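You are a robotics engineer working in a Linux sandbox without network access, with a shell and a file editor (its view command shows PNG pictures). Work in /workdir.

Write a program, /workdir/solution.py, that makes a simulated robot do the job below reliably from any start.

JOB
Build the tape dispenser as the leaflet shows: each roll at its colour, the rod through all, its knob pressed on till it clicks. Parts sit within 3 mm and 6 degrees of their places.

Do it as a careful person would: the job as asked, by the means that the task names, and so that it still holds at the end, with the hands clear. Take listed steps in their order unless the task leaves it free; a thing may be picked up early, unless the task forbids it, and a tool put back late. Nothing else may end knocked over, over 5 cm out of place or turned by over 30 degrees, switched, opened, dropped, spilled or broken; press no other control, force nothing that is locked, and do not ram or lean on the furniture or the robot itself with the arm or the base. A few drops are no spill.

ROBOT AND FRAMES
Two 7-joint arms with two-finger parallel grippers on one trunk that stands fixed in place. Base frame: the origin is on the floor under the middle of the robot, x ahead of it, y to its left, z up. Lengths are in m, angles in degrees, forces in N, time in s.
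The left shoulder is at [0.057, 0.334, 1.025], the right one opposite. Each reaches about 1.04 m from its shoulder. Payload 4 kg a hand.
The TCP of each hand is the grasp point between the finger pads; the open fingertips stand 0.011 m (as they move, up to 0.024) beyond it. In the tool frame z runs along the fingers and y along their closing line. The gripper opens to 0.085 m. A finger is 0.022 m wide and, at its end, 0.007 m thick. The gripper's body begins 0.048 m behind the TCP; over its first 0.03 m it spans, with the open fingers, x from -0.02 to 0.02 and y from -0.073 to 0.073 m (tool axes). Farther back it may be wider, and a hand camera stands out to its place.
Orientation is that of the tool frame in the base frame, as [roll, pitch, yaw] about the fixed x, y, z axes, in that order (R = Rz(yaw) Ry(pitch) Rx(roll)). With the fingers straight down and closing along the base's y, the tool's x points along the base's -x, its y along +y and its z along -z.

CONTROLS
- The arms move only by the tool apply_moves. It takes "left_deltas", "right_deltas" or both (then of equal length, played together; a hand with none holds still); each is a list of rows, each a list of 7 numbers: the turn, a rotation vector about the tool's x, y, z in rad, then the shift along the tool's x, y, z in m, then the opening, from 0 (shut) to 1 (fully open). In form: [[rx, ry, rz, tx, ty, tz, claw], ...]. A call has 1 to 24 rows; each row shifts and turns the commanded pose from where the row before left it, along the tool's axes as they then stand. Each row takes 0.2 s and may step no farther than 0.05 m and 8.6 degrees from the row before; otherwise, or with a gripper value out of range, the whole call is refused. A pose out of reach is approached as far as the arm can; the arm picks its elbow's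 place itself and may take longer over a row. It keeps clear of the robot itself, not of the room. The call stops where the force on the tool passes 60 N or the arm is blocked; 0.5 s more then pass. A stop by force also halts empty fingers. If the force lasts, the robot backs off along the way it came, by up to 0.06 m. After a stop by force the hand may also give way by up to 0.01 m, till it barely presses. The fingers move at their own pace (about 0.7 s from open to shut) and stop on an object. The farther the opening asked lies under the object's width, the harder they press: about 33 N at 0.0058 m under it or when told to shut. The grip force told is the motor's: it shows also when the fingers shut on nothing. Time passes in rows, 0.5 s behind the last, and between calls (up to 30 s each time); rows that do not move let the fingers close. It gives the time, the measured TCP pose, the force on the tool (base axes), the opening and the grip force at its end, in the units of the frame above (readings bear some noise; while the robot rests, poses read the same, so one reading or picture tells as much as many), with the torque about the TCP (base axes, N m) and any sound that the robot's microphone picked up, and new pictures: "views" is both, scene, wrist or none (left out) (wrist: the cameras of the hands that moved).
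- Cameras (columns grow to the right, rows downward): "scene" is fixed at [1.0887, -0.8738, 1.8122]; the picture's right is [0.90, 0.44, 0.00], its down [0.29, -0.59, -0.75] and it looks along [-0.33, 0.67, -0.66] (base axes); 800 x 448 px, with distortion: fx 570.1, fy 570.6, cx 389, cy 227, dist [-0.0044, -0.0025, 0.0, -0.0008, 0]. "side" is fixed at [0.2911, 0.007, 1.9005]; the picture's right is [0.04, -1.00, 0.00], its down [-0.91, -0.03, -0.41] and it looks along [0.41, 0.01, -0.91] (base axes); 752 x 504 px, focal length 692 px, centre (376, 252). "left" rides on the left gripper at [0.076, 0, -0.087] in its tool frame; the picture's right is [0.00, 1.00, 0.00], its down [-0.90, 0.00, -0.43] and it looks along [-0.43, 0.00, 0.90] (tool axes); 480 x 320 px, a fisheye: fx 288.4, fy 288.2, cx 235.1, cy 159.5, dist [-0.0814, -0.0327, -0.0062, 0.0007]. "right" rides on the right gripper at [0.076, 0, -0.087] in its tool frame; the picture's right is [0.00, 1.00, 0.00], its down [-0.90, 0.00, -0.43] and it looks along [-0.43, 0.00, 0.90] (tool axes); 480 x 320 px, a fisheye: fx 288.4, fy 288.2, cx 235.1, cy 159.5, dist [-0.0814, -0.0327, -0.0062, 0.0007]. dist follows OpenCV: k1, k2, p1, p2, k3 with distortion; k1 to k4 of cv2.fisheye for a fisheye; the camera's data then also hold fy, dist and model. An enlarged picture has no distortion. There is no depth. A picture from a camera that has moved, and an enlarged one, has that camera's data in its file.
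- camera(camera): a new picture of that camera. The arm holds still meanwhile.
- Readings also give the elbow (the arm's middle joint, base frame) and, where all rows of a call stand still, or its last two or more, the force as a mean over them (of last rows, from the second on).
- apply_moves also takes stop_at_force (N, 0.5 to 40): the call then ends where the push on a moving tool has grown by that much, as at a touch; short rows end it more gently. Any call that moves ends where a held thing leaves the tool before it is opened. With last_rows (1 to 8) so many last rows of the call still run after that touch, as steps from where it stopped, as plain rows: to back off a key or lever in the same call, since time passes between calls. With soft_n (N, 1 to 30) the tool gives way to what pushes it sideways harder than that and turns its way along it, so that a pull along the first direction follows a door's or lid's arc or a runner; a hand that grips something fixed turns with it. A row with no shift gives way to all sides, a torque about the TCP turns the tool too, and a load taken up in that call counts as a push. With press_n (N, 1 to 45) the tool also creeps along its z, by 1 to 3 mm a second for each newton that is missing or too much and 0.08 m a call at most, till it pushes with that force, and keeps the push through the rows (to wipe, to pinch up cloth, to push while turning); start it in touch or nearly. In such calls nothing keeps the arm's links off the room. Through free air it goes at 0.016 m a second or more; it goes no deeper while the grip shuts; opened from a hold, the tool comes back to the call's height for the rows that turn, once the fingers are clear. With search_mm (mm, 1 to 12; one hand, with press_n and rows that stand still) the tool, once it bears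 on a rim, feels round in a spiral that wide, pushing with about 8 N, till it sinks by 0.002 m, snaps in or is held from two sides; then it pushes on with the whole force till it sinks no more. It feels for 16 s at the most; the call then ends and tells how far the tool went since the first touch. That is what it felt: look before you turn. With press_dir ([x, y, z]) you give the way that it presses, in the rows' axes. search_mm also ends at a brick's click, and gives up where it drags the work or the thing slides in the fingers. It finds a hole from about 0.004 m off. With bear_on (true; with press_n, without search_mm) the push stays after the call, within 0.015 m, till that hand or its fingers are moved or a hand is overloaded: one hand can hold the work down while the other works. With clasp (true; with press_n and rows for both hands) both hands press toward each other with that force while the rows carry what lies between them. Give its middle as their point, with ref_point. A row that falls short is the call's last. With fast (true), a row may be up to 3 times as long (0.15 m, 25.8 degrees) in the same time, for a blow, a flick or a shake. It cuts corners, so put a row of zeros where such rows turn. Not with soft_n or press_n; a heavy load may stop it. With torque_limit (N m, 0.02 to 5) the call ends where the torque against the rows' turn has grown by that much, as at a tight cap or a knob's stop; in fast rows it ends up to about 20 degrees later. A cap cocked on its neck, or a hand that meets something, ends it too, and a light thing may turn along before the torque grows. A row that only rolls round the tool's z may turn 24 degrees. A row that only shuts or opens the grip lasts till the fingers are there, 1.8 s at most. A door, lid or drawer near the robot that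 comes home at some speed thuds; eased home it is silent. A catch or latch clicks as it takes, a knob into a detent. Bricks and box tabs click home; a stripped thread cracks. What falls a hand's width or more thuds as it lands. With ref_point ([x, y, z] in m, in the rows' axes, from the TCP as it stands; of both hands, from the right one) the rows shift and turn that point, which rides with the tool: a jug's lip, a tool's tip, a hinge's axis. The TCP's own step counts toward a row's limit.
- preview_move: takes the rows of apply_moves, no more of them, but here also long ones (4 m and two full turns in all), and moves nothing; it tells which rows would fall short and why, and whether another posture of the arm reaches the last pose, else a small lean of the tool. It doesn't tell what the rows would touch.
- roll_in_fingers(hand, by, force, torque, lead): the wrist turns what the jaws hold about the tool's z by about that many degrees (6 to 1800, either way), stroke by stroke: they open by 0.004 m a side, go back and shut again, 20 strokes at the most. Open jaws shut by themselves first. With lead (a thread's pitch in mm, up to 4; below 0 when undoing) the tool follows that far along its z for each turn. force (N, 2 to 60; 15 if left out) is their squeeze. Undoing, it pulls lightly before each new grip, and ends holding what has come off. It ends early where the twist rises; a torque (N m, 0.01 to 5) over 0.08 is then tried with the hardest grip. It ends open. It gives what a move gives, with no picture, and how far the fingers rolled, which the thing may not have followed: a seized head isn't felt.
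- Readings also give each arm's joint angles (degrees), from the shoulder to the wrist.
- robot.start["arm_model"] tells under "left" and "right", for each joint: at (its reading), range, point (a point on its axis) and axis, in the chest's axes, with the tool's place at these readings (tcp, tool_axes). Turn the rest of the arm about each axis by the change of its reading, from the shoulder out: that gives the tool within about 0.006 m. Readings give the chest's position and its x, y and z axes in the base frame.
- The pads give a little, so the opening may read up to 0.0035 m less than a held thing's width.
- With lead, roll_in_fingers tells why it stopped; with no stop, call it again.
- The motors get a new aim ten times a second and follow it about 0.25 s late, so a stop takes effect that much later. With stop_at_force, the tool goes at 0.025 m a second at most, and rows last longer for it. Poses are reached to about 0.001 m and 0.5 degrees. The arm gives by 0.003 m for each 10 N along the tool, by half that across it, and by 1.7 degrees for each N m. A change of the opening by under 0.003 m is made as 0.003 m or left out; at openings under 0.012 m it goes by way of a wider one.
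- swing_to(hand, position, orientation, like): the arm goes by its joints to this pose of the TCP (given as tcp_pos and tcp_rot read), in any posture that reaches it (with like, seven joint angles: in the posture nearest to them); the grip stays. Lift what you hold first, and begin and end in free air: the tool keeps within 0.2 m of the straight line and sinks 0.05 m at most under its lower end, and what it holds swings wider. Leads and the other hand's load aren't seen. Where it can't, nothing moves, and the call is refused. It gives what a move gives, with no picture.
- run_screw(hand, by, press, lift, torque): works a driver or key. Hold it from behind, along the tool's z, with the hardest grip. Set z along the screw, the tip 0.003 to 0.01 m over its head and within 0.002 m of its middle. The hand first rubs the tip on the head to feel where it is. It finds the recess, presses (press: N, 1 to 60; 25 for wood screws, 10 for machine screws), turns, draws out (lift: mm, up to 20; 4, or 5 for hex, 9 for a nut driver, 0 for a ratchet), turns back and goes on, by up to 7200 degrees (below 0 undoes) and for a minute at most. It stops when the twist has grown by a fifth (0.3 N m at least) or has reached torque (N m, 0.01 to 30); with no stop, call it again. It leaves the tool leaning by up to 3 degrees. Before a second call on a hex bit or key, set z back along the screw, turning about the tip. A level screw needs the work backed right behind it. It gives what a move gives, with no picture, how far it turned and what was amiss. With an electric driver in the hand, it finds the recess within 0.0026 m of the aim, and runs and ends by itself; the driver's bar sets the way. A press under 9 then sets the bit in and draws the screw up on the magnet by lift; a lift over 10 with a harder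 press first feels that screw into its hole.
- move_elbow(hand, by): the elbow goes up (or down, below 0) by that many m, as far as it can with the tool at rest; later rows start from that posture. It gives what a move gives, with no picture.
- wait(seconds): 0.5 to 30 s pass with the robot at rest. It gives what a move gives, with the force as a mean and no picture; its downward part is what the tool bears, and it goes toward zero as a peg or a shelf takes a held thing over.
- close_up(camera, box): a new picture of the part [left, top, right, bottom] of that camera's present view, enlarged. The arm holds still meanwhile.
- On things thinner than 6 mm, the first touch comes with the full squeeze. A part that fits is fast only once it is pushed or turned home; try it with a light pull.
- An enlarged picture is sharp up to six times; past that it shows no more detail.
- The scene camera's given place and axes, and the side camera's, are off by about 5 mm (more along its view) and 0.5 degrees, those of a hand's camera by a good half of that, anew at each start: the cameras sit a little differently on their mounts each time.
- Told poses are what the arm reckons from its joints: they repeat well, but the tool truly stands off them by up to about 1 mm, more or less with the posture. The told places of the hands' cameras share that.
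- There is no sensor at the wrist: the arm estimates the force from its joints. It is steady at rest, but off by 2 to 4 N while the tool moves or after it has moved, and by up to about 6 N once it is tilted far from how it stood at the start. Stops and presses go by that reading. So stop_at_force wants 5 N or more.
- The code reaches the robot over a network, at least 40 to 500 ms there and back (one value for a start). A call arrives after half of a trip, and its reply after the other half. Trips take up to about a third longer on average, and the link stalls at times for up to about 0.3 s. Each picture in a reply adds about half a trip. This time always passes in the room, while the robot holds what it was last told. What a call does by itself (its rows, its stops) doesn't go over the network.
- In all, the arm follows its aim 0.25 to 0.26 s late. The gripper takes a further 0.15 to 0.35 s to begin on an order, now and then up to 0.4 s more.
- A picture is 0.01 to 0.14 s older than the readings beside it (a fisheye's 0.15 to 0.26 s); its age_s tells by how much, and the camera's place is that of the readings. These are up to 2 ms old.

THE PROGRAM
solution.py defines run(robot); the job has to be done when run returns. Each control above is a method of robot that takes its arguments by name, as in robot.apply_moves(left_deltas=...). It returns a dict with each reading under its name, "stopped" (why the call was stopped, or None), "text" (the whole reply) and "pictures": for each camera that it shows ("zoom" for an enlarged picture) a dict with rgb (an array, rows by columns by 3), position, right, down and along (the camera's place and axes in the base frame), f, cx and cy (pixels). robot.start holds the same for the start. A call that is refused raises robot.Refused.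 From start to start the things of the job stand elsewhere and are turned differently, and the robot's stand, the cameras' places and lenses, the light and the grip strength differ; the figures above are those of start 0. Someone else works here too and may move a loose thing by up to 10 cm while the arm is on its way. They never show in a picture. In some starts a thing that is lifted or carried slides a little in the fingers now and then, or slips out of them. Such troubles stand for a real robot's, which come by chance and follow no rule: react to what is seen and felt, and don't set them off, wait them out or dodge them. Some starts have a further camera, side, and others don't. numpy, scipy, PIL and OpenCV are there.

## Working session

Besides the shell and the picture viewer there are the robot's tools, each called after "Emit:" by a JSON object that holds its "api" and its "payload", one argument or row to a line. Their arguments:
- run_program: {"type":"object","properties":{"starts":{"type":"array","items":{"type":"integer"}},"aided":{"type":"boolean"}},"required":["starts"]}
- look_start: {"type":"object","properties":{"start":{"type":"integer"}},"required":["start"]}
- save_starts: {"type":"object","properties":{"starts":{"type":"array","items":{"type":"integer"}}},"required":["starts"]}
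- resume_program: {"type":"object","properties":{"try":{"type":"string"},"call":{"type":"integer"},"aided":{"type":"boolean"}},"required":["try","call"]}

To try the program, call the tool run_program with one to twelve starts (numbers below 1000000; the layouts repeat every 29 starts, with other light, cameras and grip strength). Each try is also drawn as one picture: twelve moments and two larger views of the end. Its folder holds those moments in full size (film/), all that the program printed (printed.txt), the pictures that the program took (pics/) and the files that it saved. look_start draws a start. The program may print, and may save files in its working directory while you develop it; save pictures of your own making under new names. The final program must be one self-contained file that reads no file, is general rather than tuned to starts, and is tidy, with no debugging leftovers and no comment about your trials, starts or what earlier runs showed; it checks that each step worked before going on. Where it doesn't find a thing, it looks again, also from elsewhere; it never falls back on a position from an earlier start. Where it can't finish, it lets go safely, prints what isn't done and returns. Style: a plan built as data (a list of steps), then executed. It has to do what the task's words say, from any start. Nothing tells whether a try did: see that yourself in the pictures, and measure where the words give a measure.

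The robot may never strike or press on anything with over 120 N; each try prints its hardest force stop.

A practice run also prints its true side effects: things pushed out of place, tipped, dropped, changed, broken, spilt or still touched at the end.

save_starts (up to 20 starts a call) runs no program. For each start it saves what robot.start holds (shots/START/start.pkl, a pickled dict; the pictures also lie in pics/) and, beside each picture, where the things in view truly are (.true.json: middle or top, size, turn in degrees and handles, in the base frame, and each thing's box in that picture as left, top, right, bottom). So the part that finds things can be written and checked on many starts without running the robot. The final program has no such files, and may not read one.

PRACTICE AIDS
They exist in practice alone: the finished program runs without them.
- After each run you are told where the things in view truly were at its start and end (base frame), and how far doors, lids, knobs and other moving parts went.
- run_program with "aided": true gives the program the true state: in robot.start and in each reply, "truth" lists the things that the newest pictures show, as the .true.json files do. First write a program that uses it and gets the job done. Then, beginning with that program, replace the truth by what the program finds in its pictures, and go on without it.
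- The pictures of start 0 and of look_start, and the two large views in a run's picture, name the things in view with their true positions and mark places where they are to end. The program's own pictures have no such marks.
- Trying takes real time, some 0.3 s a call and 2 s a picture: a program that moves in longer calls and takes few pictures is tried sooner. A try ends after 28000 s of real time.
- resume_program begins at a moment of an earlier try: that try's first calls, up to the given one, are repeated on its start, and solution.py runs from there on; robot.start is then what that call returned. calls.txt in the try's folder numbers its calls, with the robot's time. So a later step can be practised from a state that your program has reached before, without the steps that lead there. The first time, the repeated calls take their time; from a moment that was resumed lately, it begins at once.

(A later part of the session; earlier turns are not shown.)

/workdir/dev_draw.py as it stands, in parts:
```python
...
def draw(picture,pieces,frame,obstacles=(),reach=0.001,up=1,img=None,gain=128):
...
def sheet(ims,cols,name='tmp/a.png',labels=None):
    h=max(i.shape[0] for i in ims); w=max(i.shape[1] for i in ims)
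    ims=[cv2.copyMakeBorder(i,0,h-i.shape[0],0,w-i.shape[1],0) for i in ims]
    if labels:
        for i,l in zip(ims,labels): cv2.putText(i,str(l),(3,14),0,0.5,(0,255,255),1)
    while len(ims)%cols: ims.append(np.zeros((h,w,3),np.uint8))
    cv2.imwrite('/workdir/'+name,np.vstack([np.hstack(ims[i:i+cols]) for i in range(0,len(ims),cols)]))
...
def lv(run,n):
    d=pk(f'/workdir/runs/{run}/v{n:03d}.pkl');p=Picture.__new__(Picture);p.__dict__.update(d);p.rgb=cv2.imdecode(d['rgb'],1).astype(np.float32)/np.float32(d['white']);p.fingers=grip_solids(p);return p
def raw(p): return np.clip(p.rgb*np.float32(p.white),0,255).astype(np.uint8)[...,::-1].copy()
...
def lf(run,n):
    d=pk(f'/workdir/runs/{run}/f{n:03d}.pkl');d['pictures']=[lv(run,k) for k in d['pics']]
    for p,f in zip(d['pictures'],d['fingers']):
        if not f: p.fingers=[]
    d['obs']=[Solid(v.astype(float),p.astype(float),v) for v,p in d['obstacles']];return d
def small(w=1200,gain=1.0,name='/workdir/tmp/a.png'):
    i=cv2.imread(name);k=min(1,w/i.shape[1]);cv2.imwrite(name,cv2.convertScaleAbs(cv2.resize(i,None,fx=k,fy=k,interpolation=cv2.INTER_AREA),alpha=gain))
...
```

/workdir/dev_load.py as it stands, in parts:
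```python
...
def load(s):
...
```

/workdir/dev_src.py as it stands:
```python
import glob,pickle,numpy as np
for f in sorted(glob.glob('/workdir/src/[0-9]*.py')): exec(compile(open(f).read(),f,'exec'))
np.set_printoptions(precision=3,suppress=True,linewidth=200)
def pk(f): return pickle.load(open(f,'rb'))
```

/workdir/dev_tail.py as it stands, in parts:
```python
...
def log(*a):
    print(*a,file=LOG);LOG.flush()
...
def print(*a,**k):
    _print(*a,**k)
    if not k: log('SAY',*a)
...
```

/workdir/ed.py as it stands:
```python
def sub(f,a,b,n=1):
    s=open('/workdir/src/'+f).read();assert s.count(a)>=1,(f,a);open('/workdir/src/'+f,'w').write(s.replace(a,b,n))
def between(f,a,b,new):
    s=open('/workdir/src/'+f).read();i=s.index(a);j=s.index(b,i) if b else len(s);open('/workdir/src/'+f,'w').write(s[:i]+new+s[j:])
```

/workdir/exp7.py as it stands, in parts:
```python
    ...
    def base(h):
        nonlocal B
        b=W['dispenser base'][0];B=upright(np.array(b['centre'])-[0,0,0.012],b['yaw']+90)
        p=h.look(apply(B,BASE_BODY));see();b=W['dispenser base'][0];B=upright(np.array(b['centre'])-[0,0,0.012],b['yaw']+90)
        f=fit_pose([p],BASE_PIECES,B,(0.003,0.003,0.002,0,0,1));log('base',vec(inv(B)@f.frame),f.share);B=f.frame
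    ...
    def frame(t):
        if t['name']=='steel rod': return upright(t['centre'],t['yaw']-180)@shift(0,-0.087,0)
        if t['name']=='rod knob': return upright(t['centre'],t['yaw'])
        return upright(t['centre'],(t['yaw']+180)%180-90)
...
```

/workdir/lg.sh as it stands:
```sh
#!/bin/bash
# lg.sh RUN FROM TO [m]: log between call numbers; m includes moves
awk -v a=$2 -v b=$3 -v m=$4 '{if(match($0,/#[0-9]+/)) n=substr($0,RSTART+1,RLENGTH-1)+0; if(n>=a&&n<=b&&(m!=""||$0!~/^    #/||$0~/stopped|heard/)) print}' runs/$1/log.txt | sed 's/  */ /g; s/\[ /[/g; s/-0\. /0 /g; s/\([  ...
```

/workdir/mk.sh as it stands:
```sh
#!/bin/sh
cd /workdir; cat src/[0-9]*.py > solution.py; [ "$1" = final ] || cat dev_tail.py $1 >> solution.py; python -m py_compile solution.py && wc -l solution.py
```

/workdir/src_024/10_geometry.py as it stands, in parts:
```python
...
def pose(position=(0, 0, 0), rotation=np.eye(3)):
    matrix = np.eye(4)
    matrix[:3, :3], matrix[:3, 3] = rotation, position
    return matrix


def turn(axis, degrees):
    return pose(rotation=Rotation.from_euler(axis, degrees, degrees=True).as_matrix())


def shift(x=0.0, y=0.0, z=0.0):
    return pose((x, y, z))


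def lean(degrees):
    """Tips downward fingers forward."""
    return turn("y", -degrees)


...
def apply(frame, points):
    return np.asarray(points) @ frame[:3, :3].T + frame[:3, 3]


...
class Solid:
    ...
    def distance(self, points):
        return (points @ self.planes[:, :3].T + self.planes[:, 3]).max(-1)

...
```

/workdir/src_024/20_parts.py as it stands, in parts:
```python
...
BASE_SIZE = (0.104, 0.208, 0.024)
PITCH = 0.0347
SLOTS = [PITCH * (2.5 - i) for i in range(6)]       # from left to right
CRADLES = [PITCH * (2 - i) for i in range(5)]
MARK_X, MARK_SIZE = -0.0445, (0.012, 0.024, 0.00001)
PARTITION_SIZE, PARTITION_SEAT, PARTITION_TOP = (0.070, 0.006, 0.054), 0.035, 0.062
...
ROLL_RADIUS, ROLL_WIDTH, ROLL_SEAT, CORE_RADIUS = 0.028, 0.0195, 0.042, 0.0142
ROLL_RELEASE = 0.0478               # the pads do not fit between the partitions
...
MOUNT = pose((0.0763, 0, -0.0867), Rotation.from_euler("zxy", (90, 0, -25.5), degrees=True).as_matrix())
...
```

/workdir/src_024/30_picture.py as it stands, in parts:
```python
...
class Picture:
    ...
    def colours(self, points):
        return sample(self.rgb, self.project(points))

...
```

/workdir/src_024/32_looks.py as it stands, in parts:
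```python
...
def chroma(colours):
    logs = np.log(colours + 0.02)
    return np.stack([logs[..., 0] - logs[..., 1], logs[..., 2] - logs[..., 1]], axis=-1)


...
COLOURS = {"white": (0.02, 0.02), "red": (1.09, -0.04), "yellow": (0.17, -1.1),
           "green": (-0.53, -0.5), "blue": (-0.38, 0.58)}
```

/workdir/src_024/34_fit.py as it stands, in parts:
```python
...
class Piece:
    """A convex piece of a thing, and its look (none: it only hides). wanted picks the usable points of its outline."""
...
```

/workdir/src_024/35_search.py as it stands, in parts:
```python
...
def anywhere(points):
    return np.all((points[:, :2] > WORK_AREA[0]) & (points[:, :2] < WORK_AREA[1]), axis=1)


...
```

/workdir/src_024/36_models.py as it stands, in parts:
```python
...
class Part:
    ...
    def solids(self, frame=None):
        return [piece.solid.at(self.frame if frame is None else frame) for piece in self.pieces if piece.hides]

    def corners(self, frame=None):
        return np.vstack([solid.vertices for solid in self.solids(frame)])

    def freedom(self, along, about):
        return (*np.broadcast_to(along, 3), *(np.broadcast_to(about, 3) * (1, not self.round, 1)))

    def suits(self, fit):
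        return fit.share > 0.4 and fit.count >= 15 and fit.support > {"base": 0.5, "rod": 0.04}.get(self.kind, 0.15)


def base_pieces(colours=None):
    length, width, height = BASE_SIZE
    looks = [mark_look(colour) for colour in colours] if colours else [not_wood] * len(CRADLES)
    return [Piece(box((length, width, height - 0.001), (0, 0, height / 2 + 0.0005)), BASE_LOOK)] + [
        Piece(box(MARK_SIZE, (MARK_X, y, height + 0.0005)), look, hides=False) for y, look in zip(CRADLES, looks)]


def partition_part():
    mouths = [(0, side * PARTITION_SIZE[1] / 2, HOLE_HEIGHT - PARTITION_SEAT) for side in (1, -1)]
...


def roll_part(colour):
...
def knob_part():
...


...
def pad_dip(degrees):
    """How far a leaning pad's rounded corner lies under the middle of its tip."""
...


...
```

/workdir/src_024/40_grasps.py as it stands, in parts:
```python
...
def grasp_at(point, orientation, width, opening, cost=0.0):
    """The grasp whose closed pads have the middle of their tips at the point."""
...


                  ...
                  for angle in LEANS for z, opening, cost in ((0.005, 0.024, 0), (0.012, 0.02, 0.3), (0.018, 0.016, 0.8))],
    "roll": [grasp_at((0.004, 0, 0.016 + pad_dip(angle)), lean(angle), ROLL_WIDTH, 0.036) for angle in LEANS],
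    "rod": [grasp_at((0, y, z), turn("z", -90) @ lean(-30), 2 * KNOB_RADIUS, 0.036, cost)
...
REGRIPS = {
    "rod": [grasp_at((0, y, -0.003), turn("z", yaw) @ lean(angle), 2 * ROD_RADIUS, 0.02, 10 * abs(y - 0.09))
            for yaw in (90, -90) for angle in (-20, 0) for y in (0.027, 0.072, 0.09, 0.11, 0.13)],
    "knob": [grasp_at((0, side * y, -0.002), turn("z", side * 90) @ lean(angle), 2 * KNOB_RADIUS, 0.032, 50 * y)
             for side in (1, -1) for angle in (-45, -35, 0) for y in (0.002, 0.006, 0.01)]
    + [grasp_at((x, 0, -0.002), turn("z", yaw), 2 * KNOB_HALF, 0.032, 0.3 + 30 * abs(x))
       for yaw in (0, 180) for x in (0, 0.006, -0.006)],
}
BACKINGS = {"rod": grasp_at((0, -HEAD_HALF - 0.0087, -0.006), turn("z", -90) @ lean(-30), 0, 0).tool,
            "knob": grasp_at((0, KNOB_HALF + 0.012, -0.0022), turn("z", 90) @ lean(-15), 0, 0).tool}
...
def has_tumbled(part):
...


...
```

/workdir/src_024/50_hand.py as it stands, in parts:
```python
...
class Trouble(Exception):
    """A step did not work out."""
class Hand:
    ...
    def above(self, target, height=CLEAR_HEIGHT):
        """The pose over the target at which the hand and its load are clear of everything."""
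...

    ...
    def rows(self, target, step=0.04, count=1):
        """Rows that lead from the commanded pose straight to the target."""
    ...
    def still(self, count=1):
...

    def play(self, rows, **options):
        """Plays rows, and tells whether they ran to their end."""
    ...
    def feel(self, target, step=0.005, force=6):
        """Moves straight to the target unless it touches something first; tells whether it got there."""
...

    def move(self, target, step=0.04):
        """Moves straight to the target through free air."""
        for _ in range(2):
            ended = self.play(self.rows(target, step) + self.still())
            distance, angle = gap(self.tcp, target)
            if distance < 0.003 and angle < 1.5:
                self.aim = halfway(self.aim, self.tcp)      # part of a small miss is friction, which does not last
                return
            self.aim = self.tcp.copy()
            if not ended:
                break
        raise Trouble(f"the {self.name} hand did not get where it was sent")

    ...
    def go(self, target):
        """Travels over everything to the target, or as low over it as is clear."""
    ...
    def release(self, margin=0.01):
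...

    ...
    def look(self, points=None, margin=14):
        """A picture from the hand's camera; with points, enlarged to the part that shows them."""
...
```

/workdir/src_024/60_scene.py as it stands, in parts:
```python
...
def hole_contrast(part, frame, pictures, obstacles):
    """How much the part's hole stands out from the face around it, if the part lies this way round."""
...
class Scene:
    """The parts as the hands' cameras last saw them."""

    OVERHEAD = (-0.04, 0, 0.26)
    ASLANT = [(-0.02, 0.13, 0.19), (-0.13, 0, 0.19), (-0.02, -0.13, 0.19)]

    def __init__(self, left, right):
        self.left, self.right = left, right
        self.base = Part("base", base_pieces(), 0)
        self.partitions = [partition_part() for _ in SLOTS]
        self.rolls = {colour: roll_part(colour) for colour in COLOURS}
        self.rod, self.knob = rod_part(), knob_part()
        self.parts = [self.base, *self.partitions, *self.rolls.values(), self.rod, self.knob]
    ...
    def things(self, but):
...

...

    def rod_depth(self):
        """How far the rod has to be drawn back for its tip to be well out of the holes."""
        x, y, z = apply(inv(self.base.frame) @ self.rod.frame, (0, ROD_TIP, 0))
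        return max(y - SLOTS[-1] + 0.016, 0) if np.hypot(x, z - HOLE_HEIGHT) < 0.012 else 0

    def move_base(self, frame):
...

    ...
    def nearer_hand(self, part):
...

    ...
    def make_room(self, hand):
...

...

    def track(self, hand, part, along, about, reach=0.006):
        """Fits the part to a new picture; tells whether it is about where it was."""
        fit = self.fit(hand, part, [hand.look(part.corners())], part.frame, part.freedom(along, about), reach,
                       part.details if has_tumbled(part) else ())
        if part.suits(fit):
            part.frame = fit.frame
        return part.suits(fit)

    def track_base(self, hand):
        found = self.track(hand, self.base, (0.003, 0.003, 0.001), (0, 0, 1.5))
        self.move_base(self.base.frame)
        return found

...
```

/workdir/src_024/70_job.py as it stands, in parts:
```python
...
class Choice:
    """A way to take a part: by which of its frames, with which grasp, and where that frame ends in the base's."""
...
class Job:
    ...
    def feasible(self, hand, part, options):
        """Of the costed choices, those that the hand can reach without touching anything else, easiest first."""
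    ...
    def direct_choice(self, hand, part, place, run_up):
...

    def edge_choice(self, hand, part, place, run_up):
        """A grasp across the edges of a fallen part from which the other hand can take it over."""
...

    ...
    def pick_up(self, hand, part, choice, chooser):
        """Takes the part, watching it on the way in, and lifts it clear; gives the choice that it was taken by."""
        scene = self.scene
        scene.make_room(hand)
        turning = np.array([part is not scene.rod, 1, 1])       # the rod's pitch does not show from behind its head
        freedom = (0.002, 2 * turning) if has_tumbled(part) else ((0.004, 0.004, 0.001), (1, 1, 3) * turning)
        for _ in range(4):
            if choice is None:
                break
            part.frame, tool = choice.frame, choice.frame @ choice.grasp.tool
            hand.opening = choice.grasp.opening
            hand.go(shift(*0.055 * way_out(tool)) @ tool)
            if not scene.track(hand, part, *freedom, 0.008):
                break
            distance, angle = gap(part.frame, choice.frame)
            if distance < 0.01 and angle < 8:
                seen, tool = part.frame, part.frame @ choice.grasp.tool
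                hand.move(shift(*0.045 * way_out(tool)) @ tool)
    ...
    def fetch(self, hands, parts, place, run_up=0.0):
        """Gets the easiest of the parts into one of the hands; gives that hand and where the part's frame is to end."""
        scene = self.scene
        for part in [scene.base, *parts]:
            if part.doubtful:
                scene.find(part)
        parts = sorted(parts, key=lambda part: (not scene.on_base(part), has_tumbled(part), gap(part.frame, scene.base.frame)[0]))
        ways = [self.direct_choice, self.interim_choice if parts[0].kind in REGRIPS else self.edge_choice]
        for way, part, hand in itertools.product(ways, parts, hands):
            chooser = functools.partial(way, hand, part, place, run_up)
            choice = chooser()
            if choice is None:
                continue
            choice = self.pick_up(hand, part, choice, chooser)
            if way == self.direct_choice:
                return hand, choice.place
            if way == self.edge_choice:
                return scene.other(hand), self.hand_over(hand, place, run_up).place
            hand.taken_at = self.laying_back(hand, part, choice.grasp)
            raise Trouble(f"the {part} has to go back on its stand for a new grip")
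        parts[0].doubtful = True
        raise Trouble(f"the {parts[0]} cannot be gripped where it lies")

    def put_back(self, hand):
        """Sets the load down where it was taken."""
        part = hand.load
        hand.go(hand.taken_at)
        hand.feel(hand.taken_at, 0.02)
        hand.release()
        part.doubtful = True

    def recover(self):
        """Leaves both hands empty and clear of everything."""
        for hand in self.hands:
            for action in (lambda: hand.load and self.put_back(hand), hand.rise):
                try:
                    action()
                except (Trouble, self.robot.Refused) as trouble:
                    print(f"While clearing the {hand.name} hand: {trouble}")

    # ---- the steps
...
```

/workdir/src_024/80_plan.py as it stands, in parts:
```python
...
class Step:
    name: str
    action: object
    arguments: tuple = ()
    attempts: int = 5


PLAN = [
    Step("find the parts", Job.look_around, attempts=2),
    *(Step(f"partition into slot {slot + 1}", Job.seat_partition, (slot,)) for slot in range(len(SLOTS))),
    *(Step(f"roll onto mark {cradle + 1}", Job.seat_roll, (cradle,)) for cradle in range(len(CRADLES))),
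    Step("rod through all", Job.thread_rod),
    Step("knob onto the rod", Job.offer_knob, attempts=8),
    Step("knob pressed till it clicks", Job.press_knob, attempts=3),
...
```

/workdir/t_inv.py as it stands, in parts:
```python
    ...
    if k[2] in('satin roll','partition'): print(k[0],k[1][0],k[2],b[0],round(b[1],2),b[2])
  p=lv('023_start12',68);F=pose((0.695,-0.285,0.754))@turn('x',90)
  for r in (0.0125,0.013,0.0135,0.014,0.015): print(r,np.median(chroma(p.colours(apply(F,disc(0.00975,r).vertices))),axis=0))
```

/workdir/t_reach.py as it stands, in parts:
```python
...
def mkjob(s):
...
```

View /workdir/tmp/a.png

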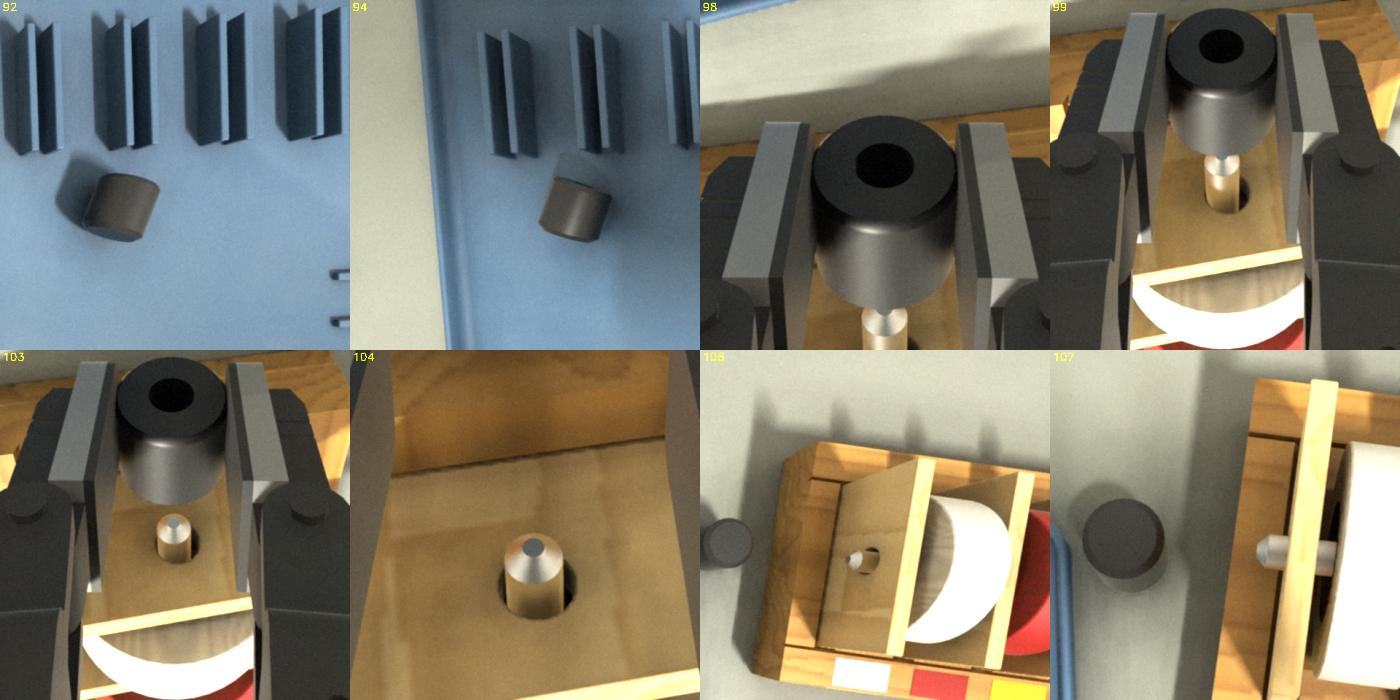

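```bash
cd /workdir && python - <<'EOF'
from dev_draw import *
d=lf('024_start14',112);part=knob_part()
print([hole_contrast(part,F,d['pictures'],d['obs']) for F in (d['frame'],d['frame']@turn('x',180))])
for r in (9,12,13,15,16,17,18):
    for f in sorted(glob.glob(f'runs/024_start{r}/f*.pkl')):
        d=pk(f)
        if d['kind']=='rod knob' and d['by'] in('pick_up','offset'):
            d=lf(f'024_start{r}',int(f[-7:-4]));print(r,d['by'],np.round([hole_contrast(part,F,d['pictures'],d['obs']) for F in (d['frame'],d['frame']@turn('x',180))],2),end='; ')
ims=[]
for n in (126,132):
    d=lf('024_start17',n);p=d['pictures'][0]
    riders=[Piece(s) for y in SLOTS for s in partition_part().solids(shift(0,y,PARTITION_SEAT))]+[Piece(s) for y in CRADLES for s in roll_part('red').solids(shift(0,y,ROLL_SEAT))]
    tints=chroma(p.colours(apply(d['frame'],[(MARK_X,y,BASE_SIZE[2]) for y in CRADLES])));marks=[min(COLOURS,key=lambda k:np.linalg.norm(t-COLOURS[k])) for t in tints]
    ims.append(draw(p,base_pieces(marks)+riders,d['frame'],d['obs'],img=raw(p)))
sheet(ims,2);small(1400,1.2)
EOF
```

```text
[0.2, np.float32(1.2538121)]
9 pick_up [0.2  0.18]; 9 pick_up [0.2  0.24]; 9 offset [0.2  0.13]; 9 offset [0.2 0.2]; 12 pick_up [0.2  0.11]; 12 pick_up [0.2  0.09]; 12 offset [0.2  0.09]; 12 offset [0.2 0.2]; 13 pick_up [0.2 0.1]; 13 pick_up [0.2  0.09]; 13 offset [0.2  0.09]; 13 offset [0.2 0.2]; 15 pick_up [0.2  0.28]; 15 pick_up [0.2  0.25]; 15 offset [0.2 0.2]; 15 offset [0.2 0.2]; 16 pick_up [0.2  0.11]; 16 pick_up [0.2  0.11]; 16 offset [0.2  0.12]; 16 offset [0.2 0.2]; 17 pick_up [0.2  0.16]; 17 pick_up [0.2  0.13]; 17 offset [0.2 0.1]; 17 offset [0.2 0.2]; 18 pick_up [0.2  0.12]; 18 pick_up [0.2  0.16]; 18 offset [0.2  0.15]; 18 offset [0.2 0.2]; 
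```

View /workdir/tmp/a.png

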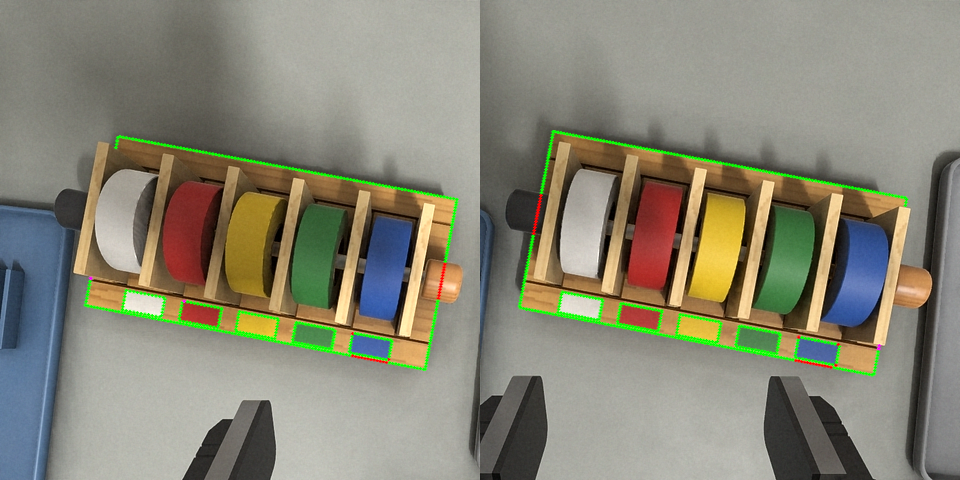

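```bash
cd /workdir && ./lg.sh 024_start17 350 366 m | cut -c1-125; python - <<'EOF'
from dev_draw import *
for n in range(102,110):
    p=lv('024_start17',n);print(n,[t['centre'] for t in p.truth if t['name']=='dispenser base'],[t['centre'][1] for t in p.truth if t['name']=='satin roll'])
EOF
ls runs/024_start17/pics | tail -4; cat runs/024_start17/pics/$(ls runs/024_start17/pics | grep json | tail -1)
```

```text
 #350 t466.3 apply r p [480.1 -459.9 1030. ] F [-0.4, 2.1, -1.7] w 0.0601
 #351 t470.1 apply l p [640.7 -74. 927. ] F [-0.7, 0.8, -0.1] w 0.0605
 #352 f126 v[102] track_base base 0.96/0.91/445 d [0.4 -2.2 -0.1 0 0. -0.1] err [-0.4 -1.7 0.2] yaw 0.3 t0
 #353 t471.1 apply l p [640.7 -74. 927. ] F [-0.4, 0.6, 0.2] w 0.0605
 #354 f127 v[103] offset roll 1.00/1.00/127 d [-0.4 -0.5 0.8 -0.2 0 0 ] err [-0.7 -2.3 1. ] yaw 0.3 t7
 #355 t472.2 apply l p [646.9 -42.3 927.3] F [0.6, -1.4, 1.3] w 0.0605
 #356 f128 v[104] track_base base 0.97/0.90/471 d [0 1.1 -0.5 0 0. 0 ] err [-0.2 -0.6 -0.3] yaw 0.4 t0
 #357 t473.2 apply l p [646.7 -42.8 926.9] F [0.5, -1.0, 1.0] w 0.0605
 #358 f129 v[105] offset roll 1.00/1.00/94 d [-0.3 0.4 0.5 -0.4 0 0 ] err [-0.8 -2.2 0.2] yaw 0.3 t7
 #359 t474.3 apply l p [653.4 -7.2 927.4] F [0.6, 0.5, 0.3] w 0.0605
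 #360 f130 v[106] track_base base 0.96/0.90/480 d [-0.4 -0.1 0.6 0 0. 0 ] err [-0.6 -0.6 0.3] yaw 0.4 t0
 #361 t475.3 apply l p [653.1 -8. 926.7] F [0.5, 0.2, 0.1] w 0.0605
 #362 f131 v[107] offset roll 0.98/0.93/125 d [0 0.8 0.8 0 0 0. ] err [-0.4 -1.8 1.2] yaw 0.4 t7
 #363 t476.4 apply l p [658.7 26.6 926.6] F [-0.5, -0.8, -0.5] w 0.0605
 #364 f132 v[108] track_base base 0.97/0.88/480 d [0.5 0.7 -1. 0 0. -0.2] err [0 0. -0.6] yaw 0.2 t0
 #365 t477.4 apply l p [658.7 26.7 926.7] F [0.1, -0.8, -0.5] w 0.0605
 #366 f133 v[109] offset roll 1.00/1.00/127 d [-0.8 -2.2 1.4 -0.1 0 0.2] err [-0.6 -1.9 0.8] yaw 0.3 t7
102 [[0.726, -0.007, 0.752]] [0.061, 0.027, -0.005, -0.039, -0.075]
103 [[0.726, -0.007, 0.752]] [0.061, 0.027, -0.005, -0.039, -0.075]
104 [[0.726, -0.007, 0.752]] [0.061, 0.027, -0.005, -0.039, -0.075]
105 [[0.726, -0.007, 0.752]] [0.061, 0.027, -0.005, -0.039, -0.075]
106 [[0.726, -0.007, 0.752]] [0.061, 0.027, -0.005, -0.039, -0.075]
107 [[0.726, -0.007, 0.752]] [0.061, 0.027, -0.005, -0.039, -0.075]
108 [[0.726, -0.007, 0.752]] [0.061, 0.027, -0.005, -0.039, -0.075]
109 [[0.726, -0.007, 0.752]] [0.061, 0.027, -0.005, -0.039, -0.075]
424_zoom.json
424_zoom.png
426_zoom.json
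426_zoom.png
{"position": [0.704, 0.0911, 1.0409], "right": [-0.0014, -1.0, -0.0036], "down": [-1.0, 0.0014, -0.0038], "along": [0.0038, 0.0036, -1.0], "f": 1790.6, "cx": 227.3, "cy": 491.8, "age_s": 0.206}
```

```bash
cd /workdir && python - <<'EOF'
from dev_draw import *
import json
for run in ('024_start17','024_start9'):
    js=[json.load(open(f)) for f in sorted(glob.glob(f'runs/{run}/pics/*.json')) if 'true' not in f and ('zoom' in f or 'left' in f or 'right' in f)]
    vs=sorted(glob.glob(f'runs/{run}/v*.pkl'));P=np.array([j['position'] for j in js]);D=[]
    for v in vs:
        d=pk(v);c=(d['tcp']@MOUNT)[:3,3];e=P-c;D.append(e[np.argmin(np.linalg.norm(e,axis=1))]*1e3)
    D=np.array(D);n=np.linalg.norm(D,axis=1);print(len(js),len(vs),np.percentile(n,[50,75,90,97,100]).round(2))
EOF
cat runs/024_start17/calls.txt | sed -n '350,358p' | cut -c1-200
```

```text
118 114 [1.04 1.16 1.29 1.36 1.43]
124 120 [0.82 1.01 1.14 1.26 1.84]
350 466.3 s apply_moves
351 470.1 s apply_moves
352 470.1 s close_up
353 471.1 s apply_moves
354 471.1 s close_up
355 472.2 s apply_moves
356 472.2 s close_up
357 473.2 s apply_moves
358 473.2 s close_up
```

```bash
cd /workdir && python - <<'EOF'
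from dev_draw import *
import json
for run in ('024_start17','024_start9'):
    js=[json.load(open(f)) for f in sorted(glob.glob(f'runs/{run}/pics/*.json')) if 'true' not in f and ('zoom' in f or 'left' in f or 'right' in f)]
    vs=sorted(glob.glob(f'runs/{run}/v*.pkl'));P=np.array([j['position'] for j in js]);D={'left':[],'right':[]}
    for v in vs:
        d=pk(v);c=(d['tcp']@MOUNT)[:3,3];e=P-c;D[d['hand']].append(np.r_[d['tcp'][:3,:3].T@e[np.argmin(np.linalg.norm(e,axis=1))]*1e3,int(v[-7:-4])])
    for h,x in D.items():
        x=np.array(x);r=x[:,:3]-np.median(x[:,:3],axis=0);n=np.linalg.norm(r,axis=1);print(run,h,np.percentile(n,[50,75,90,97,100]).round(2),[(int(a),b.round(1).tolist()) for a,b,c in zip(x[:,3],r,n) if c>0.45][:8])
EOF
```

```text
024_start17 left [0.28 0.44 0.65 1.53 1.77] [(8, [0.1, 0.6, 0.0]), (22, [0.0, 0.5, -0.0]), (31, [0.3, -0.4, -0.0]), (32, [0.3, -0.4, -0.0]), (36, [0.2, -0.2, -0.5]), (37, [0.2, -0.2, -0.5]), (90, [-1.3, 1.2, -0.2]), (91, [-1.1, 1.0, -0.5])]
024_start17 right [0.31 0.46 1.19 1.56 1.56] [(13, [-0.2, -0.2, 0.4]), (54, [0.1, 0.4, 0.4]), (58, [0.3, 0.6, -0.2]), (74, [1.3, -0.0, -0.3]), (75, [1.2, -0.2, 0.1]), (77, [1.5, -0.2, 0.1]), (78, [1.5, -0.2, 0.1]), (79, [1.5, -0.2, 0.1])]
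024_start9 left [0.35 0.43 0.96 1.3  1.37] [(18, [0.4, -0.0, -0.4]), (22, [0.3, 0.9, -0.9]), (31, [0.0, 0.3, 0.4]), (32, [0.0, 0.3, 0.4]), (34, [-0.2, 0.3, -0.4]), (38, [-0.4, 0.0, 0.3]), (39, [-0.5, 0.4, 0.0]), (44, [0.2, 0.5, -0.7])]
024_start9 right [0.43 0.49 0.77 1.01 1.3 ] [(13, [-0.6, -0.3, 0.2]), (14, [-0.5, -0.6, 0.0]), (51, [-0.4, -0.5, 0.1]), (52, [-0.0, -0.4, 0.2]), (53, [1.1, 0.6, -0.4]), (55, [-0.2, -0.5, 0.1]), (56, [-0.2, 0.4, -0.2]), (57, [0.3, -0.3, -0.2])]
```

```bash
cd /workdir && cat > /tmp/e5.py <<'EOF'
from ed import *
sub('50_hand.py','ended = self.play(self.rows(target, step) + self.still())','ended = self.play(self.rows(target, step) + self.still(3))')
sub('60_scene.py','(-0.02, -0.13, 0.19)]','(-0.02, -0.13, 0.19), (0.11, 0, 0.19)]')
between('60_scene.py','    def track(','    def track_base(','''    def track(self, hand, part, along, about, reach=0.006):
        """Fits the part to a new picture; tells whether it is about where it was."""
        pictures = [hand.look(part.corners())]
        fit = self.fit(hand, part, pictures, part.frame, part.freedom(along, about), reach,
                       part.details if has_tumbled(part) else ())
        if part.suits(fit):
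            part.frame = fit.frame
            if part is self.knob and hole_contrast(part, fit.frame @ turn("x", 180), pictures, []) > 0.6:
                part.frame = fit.frame @ turn("x", 180)
        return part.suits(fit)

''')
sub('70_job.py','''            if choice is None:
                break
            part.frame, tool = choice.frame''','''            if choice is None:
                raise Trouble(f"the {part} needs another kind of grip")
            part.frame, tool = choice.frame''')
sub('40_grasps.py','''    "roll": [grasp_at((0.004, 0, 0.016 + pad_dip(angle)), lean(angle), ROLL_WIDTH, 0.036) for angle in LEANS],''',
'''    "roll": [grasp_at((0.004, 0, z + pad_dip(angle)), lean(angle), ROLL_WIDTH, 0.036, cost)
             for angle in LEANS for z, cost in ((0.016, 0), (0.0225, 1.5))],''')
sub('40_grasps.py','''       for yaw in (0, 180) for x in (0, 0.006, -0.006)],
''','''       for yaw in (0, 180) for x in (0, 0.006, -0.006)]
    + [grasp_at((0, 0, -0.002), turn("z", yaw), 0.028, 0.037, 0.8) for yaw in range(0, 360, 30) if yaw % 90],
''')
sub('70_job.py','''        parts[0].doubtful = True
        raise Trouble(f"the {parts[0]} cannot be gripped where it lies")
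''','''        parts[0].doubtful = True
        if parts[0].kind not in REGRIPS:
            self.drag(parts[0])
        raise Trouble(f"the {parts[0]} cannot be gripped where it lies")

    def drag(self, part):
        """Presses the fingertips on a fallen part and draws it to where it has more room."""
        scene, hand, way = self.scene, self.scene.nearer_hand(part), self.scene.way_into_open(part)
        top = shift(*part.frame[:2, 3], part.corners()[:, 2].max() + 0.003)
        options = [(0, Choice(top, grasp_at((0, 0, pad_dip(angle)), lean(angle) @ turn("z", yaw), 0.034, 0.034)))
                   for angle in (0, 15, 30) for yaw in (0, 45, -45, 90, -90)]
        for choice in itertools.islice(self.feasible(hand, part, options), 1):
            tool, hand.opening = top @ choice.grasp.tool, choice.grasp.opening
            scene.make_room(hand)
            hand.go(tool)
            hand.move(shift(z=0.005) @ tool, 0.02)
            if not hand.feel(shift(z=-0.015) @ tool):
                hand.play(hand.rows(shift(*way) @ hand.aim, 0.004), press_n=8, press_dir=(-tool[2, :3]).tolist())
                hand.aim, part.frame = hand.tcp.copy(), shift(*way) @ part.frame
''')
sub('60_scene.py','''    def rod_depth(''','''    def way_into_open(self, part):
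        """The free shift that takes the part farthest from what stands round it."""
        points = part.solids()[0].surface
        walls = [solid for solid in self.stands + self.things(part) if solid.vertices[:, 2].max() > points[:, 2].min() + 0.004]

        def room(way):
            return min(solid.distance(points + way).min() for solid in walls) if anywhere(points + way).all() else -1

        ways = [apply(turn("z", yaw), (length, 0, 0)) for yaw in range(0, 360, 15) for length in (0, 0.015, 0.03, 0.05)]
        least = min(room(0), 0) - 0.002
        return max((way for way in ways if all(room(share * way) > least for share in (0.25, 0.5, 0.75))), key=room)

    def rod_depth(''')
sub('80_plan.py','attempts: int = 5','attempts: int = 8')
sub('80_plan.py','Job.offer_knob, attempts=8','Job.offer_knob')
EOF
python /tmp/e5.py; ./mk.sh; cat > t_roll.py <<'EOF'
from t_reach import *
j,sc=mkjob(12);d=lf('023_start12',73);F=pose((0.695,-0.285,0.754))@turn('x',90)
p=sc.rolls['white'];p.frame=F
place=shift(0,CRADLES[0],ROLL_RELEASE)
for i in range(2):
    t0=time.time();print([j.edge_choice(h,p,place,0) is not None for h in j.hands],time.time()-t0)
    w=sc.way_into_open(p);print(w);p.frame=shift(*w)@p.frame
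for y,q in zip(SLOTS,sc.partitions): q.place=shift(0,y,PARTITION_SEAT)
sc.move_base(sc.base.frame);p.frame=sc.base.frame@shift(0,CRADLES[3],ROLL_SEAT);print([j.direct_choice(h,p,place,0) is not None for h in j.hands])
EOF
python t_roll.py; cat t_edge.py
```

```text
1754 solution.py
[False, True] 0.8064160346984863
[-0.004  0.014  0.   ]
[False, True] 0.4100768566131592
[0. 0. 0.]
[True, True]
from t_reach import *
rng=np.random.default_rng(1)
for s in (1,4,6,22,7):
  o=[]
  for case in range(10):
    j,sc=mkjob(s);isroll=case>=8
    for y,p in zip(SLOTS,sc.partitions[1:]+sc.partitions[:1]*isroll): p.place=shift(0,y,PARTITION_SEAT)
    sc.move_base(sc.base.frame);p=sc.rolls['white'] if isroll else sc.partitions[0];F=p.frame
    side=90 if case%2 else -90
    if isroll: p.frame=F@shift(-0.07,0,-0.018)@turn('x',side) if case==8 else F@shift(0.10,0,-0.022)@turn('x',side);sc.rod.doubtful=True
    elif case<4: p.frame=F@shift(0,-0.05,-0.012)@turn('z',rng.uniform(-20,20))@turn('x',side)
    elif case<6: p.frame=F@shift(-0.075,-0.05,-0.024)@turn('z',rng.uniform(-180,180))@turn('x',side)
    else: p.frame=F@shift(0,-0.06,-0.014)@turn('x',side+rng.choice([-16,16]))
    place=shift(0,CRADLES[0],ROLL_RELEASE) if isroll else shift(0,SLOTS[-1],PARTITION_SEAT);t0=time.time();r='NONE'
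    for h in j.hands:
        c=j.edge_choice(h,p,place,0)
        if c:
            fr,c2=j.meeting(h,p,c.grasp.tool,c.grasp.width,j.endings(sc.other(h),p,place,0));A=fr@c.grasp.tool;B=fr@c2.frame@c2.grasp.tool
            r=f"{h.name[0]}{c.grasp.width*1e3:.0f} c{c.grasp.cost:.2f} t{ang(c.frame@c.grasp.tool)} q{h.posture_for(c.frame@c.grasp.tool)[6]:.0f}/{h.posture_for(A)[6]:.0f}/{sc.other(h).posture_for(B)[6]:.0f} V{ang(A)},{ang(B)}";break
    o.append(f'{r} {time.time()-t0:.0f}s')
  print(s,' | '.join(o))
```

```bash
cd /workdir && cat > exp11.py <<'EOF'

RNG=np.random.default_rng()
WHEN={'partition':set(RNG.choice(6,2,replace=False)),'roll':set(RNG.choice(5,2,replace=False)),'rod':{0},'knob':{0}}
COUNT={k:0 for k in WHEN};SEEN=set();LAST=[None];DRAG={'partition','roll'};HALF=[RNG.integers(0,5)]
_pick=Job.pick_up
def pick_up(self,hand,part,choice,chooser):
    c=_pick(self,hand,part,choice,chooser)
    if id(part) not in SEEN:
        SEEN.add(id(part));n=COUNT[part.kind];COUNT[part.kind]+=1
        if n in WHEN[part.kind] and c.place is not None:
            LAST[0]=part;goal=self.scene.base.frame@c.place@shift(-0.09*(part.kind in('partition','roll')),{'rod':-.21,'knob':.03}.get(part.kind,0),0)@c.grasp.tool
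            f=RNG.uniform(0,1);T=pose(hand.aim[:3,3]+f*(goal[:3,3]-hand.aim[:3,3])*(1,1,0),hand.aim[:3,:3])
            hand.move(hand.above(T));hand.release(0.02);part.doubtful=True;raise Trouble(f'test drop {f:.1f}')
    return c
Job.pick_up=pick_up
_fetch=Job.fetch
def fetch(self,hands,parts,*a):
    return _fetch(self,hands,[LAST[0]] if LAST[0] in parts else parts,*a)
Job.fetch=fetch
_edge=Job.edge_choice
def edge_choice(self,hand,part,*a):
    return None if part.kind in DRAG and abs(part.frame[2,1])>0.9 else _edge(self,hand,part,*a)
Job.edge_choice=edge_choice
_drag=Job.drag
def drag(self,part):
    DRAG.discard(part.kind);log('DRAG',part,part.frame[:3,3]*1e3,self.scene.way_into_open(part)*1e3);_drag(self,part)
Job.drag=drag
_tb=Scene.track_base
def track_base(self,hand):
    r=self.right
    if r.load is self.rod and HALF[0] is not None and self.rod_depth()>PITCH*HALF[0]+0.005:
        n=HALF[0];HALF[0]=None;r.release(0.02);self.rod.doubtful=True;raise Trouble(f'test drop in hole {n}')
    return _tb(self,hand)
Scene.track_base=track_base
_c2=carry_out;BASE_AT=int(RNG.integers(1,14))
def carry_out(job,step):
    if step is PLAN[BASE_AT]:
        a=RNG.uniform(0,6.28);job.scene.move_base(shift(0.03*np.cos(a),0.07*np.sin(a))@job.scene.base.frame@turn('z',RNG.uniform(-15,15)));print('test: base belief moved at',step.name)
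    return _c2(job,step)
EOF
./mk.sh exp11.py
```

```text
1793 solution.py
```

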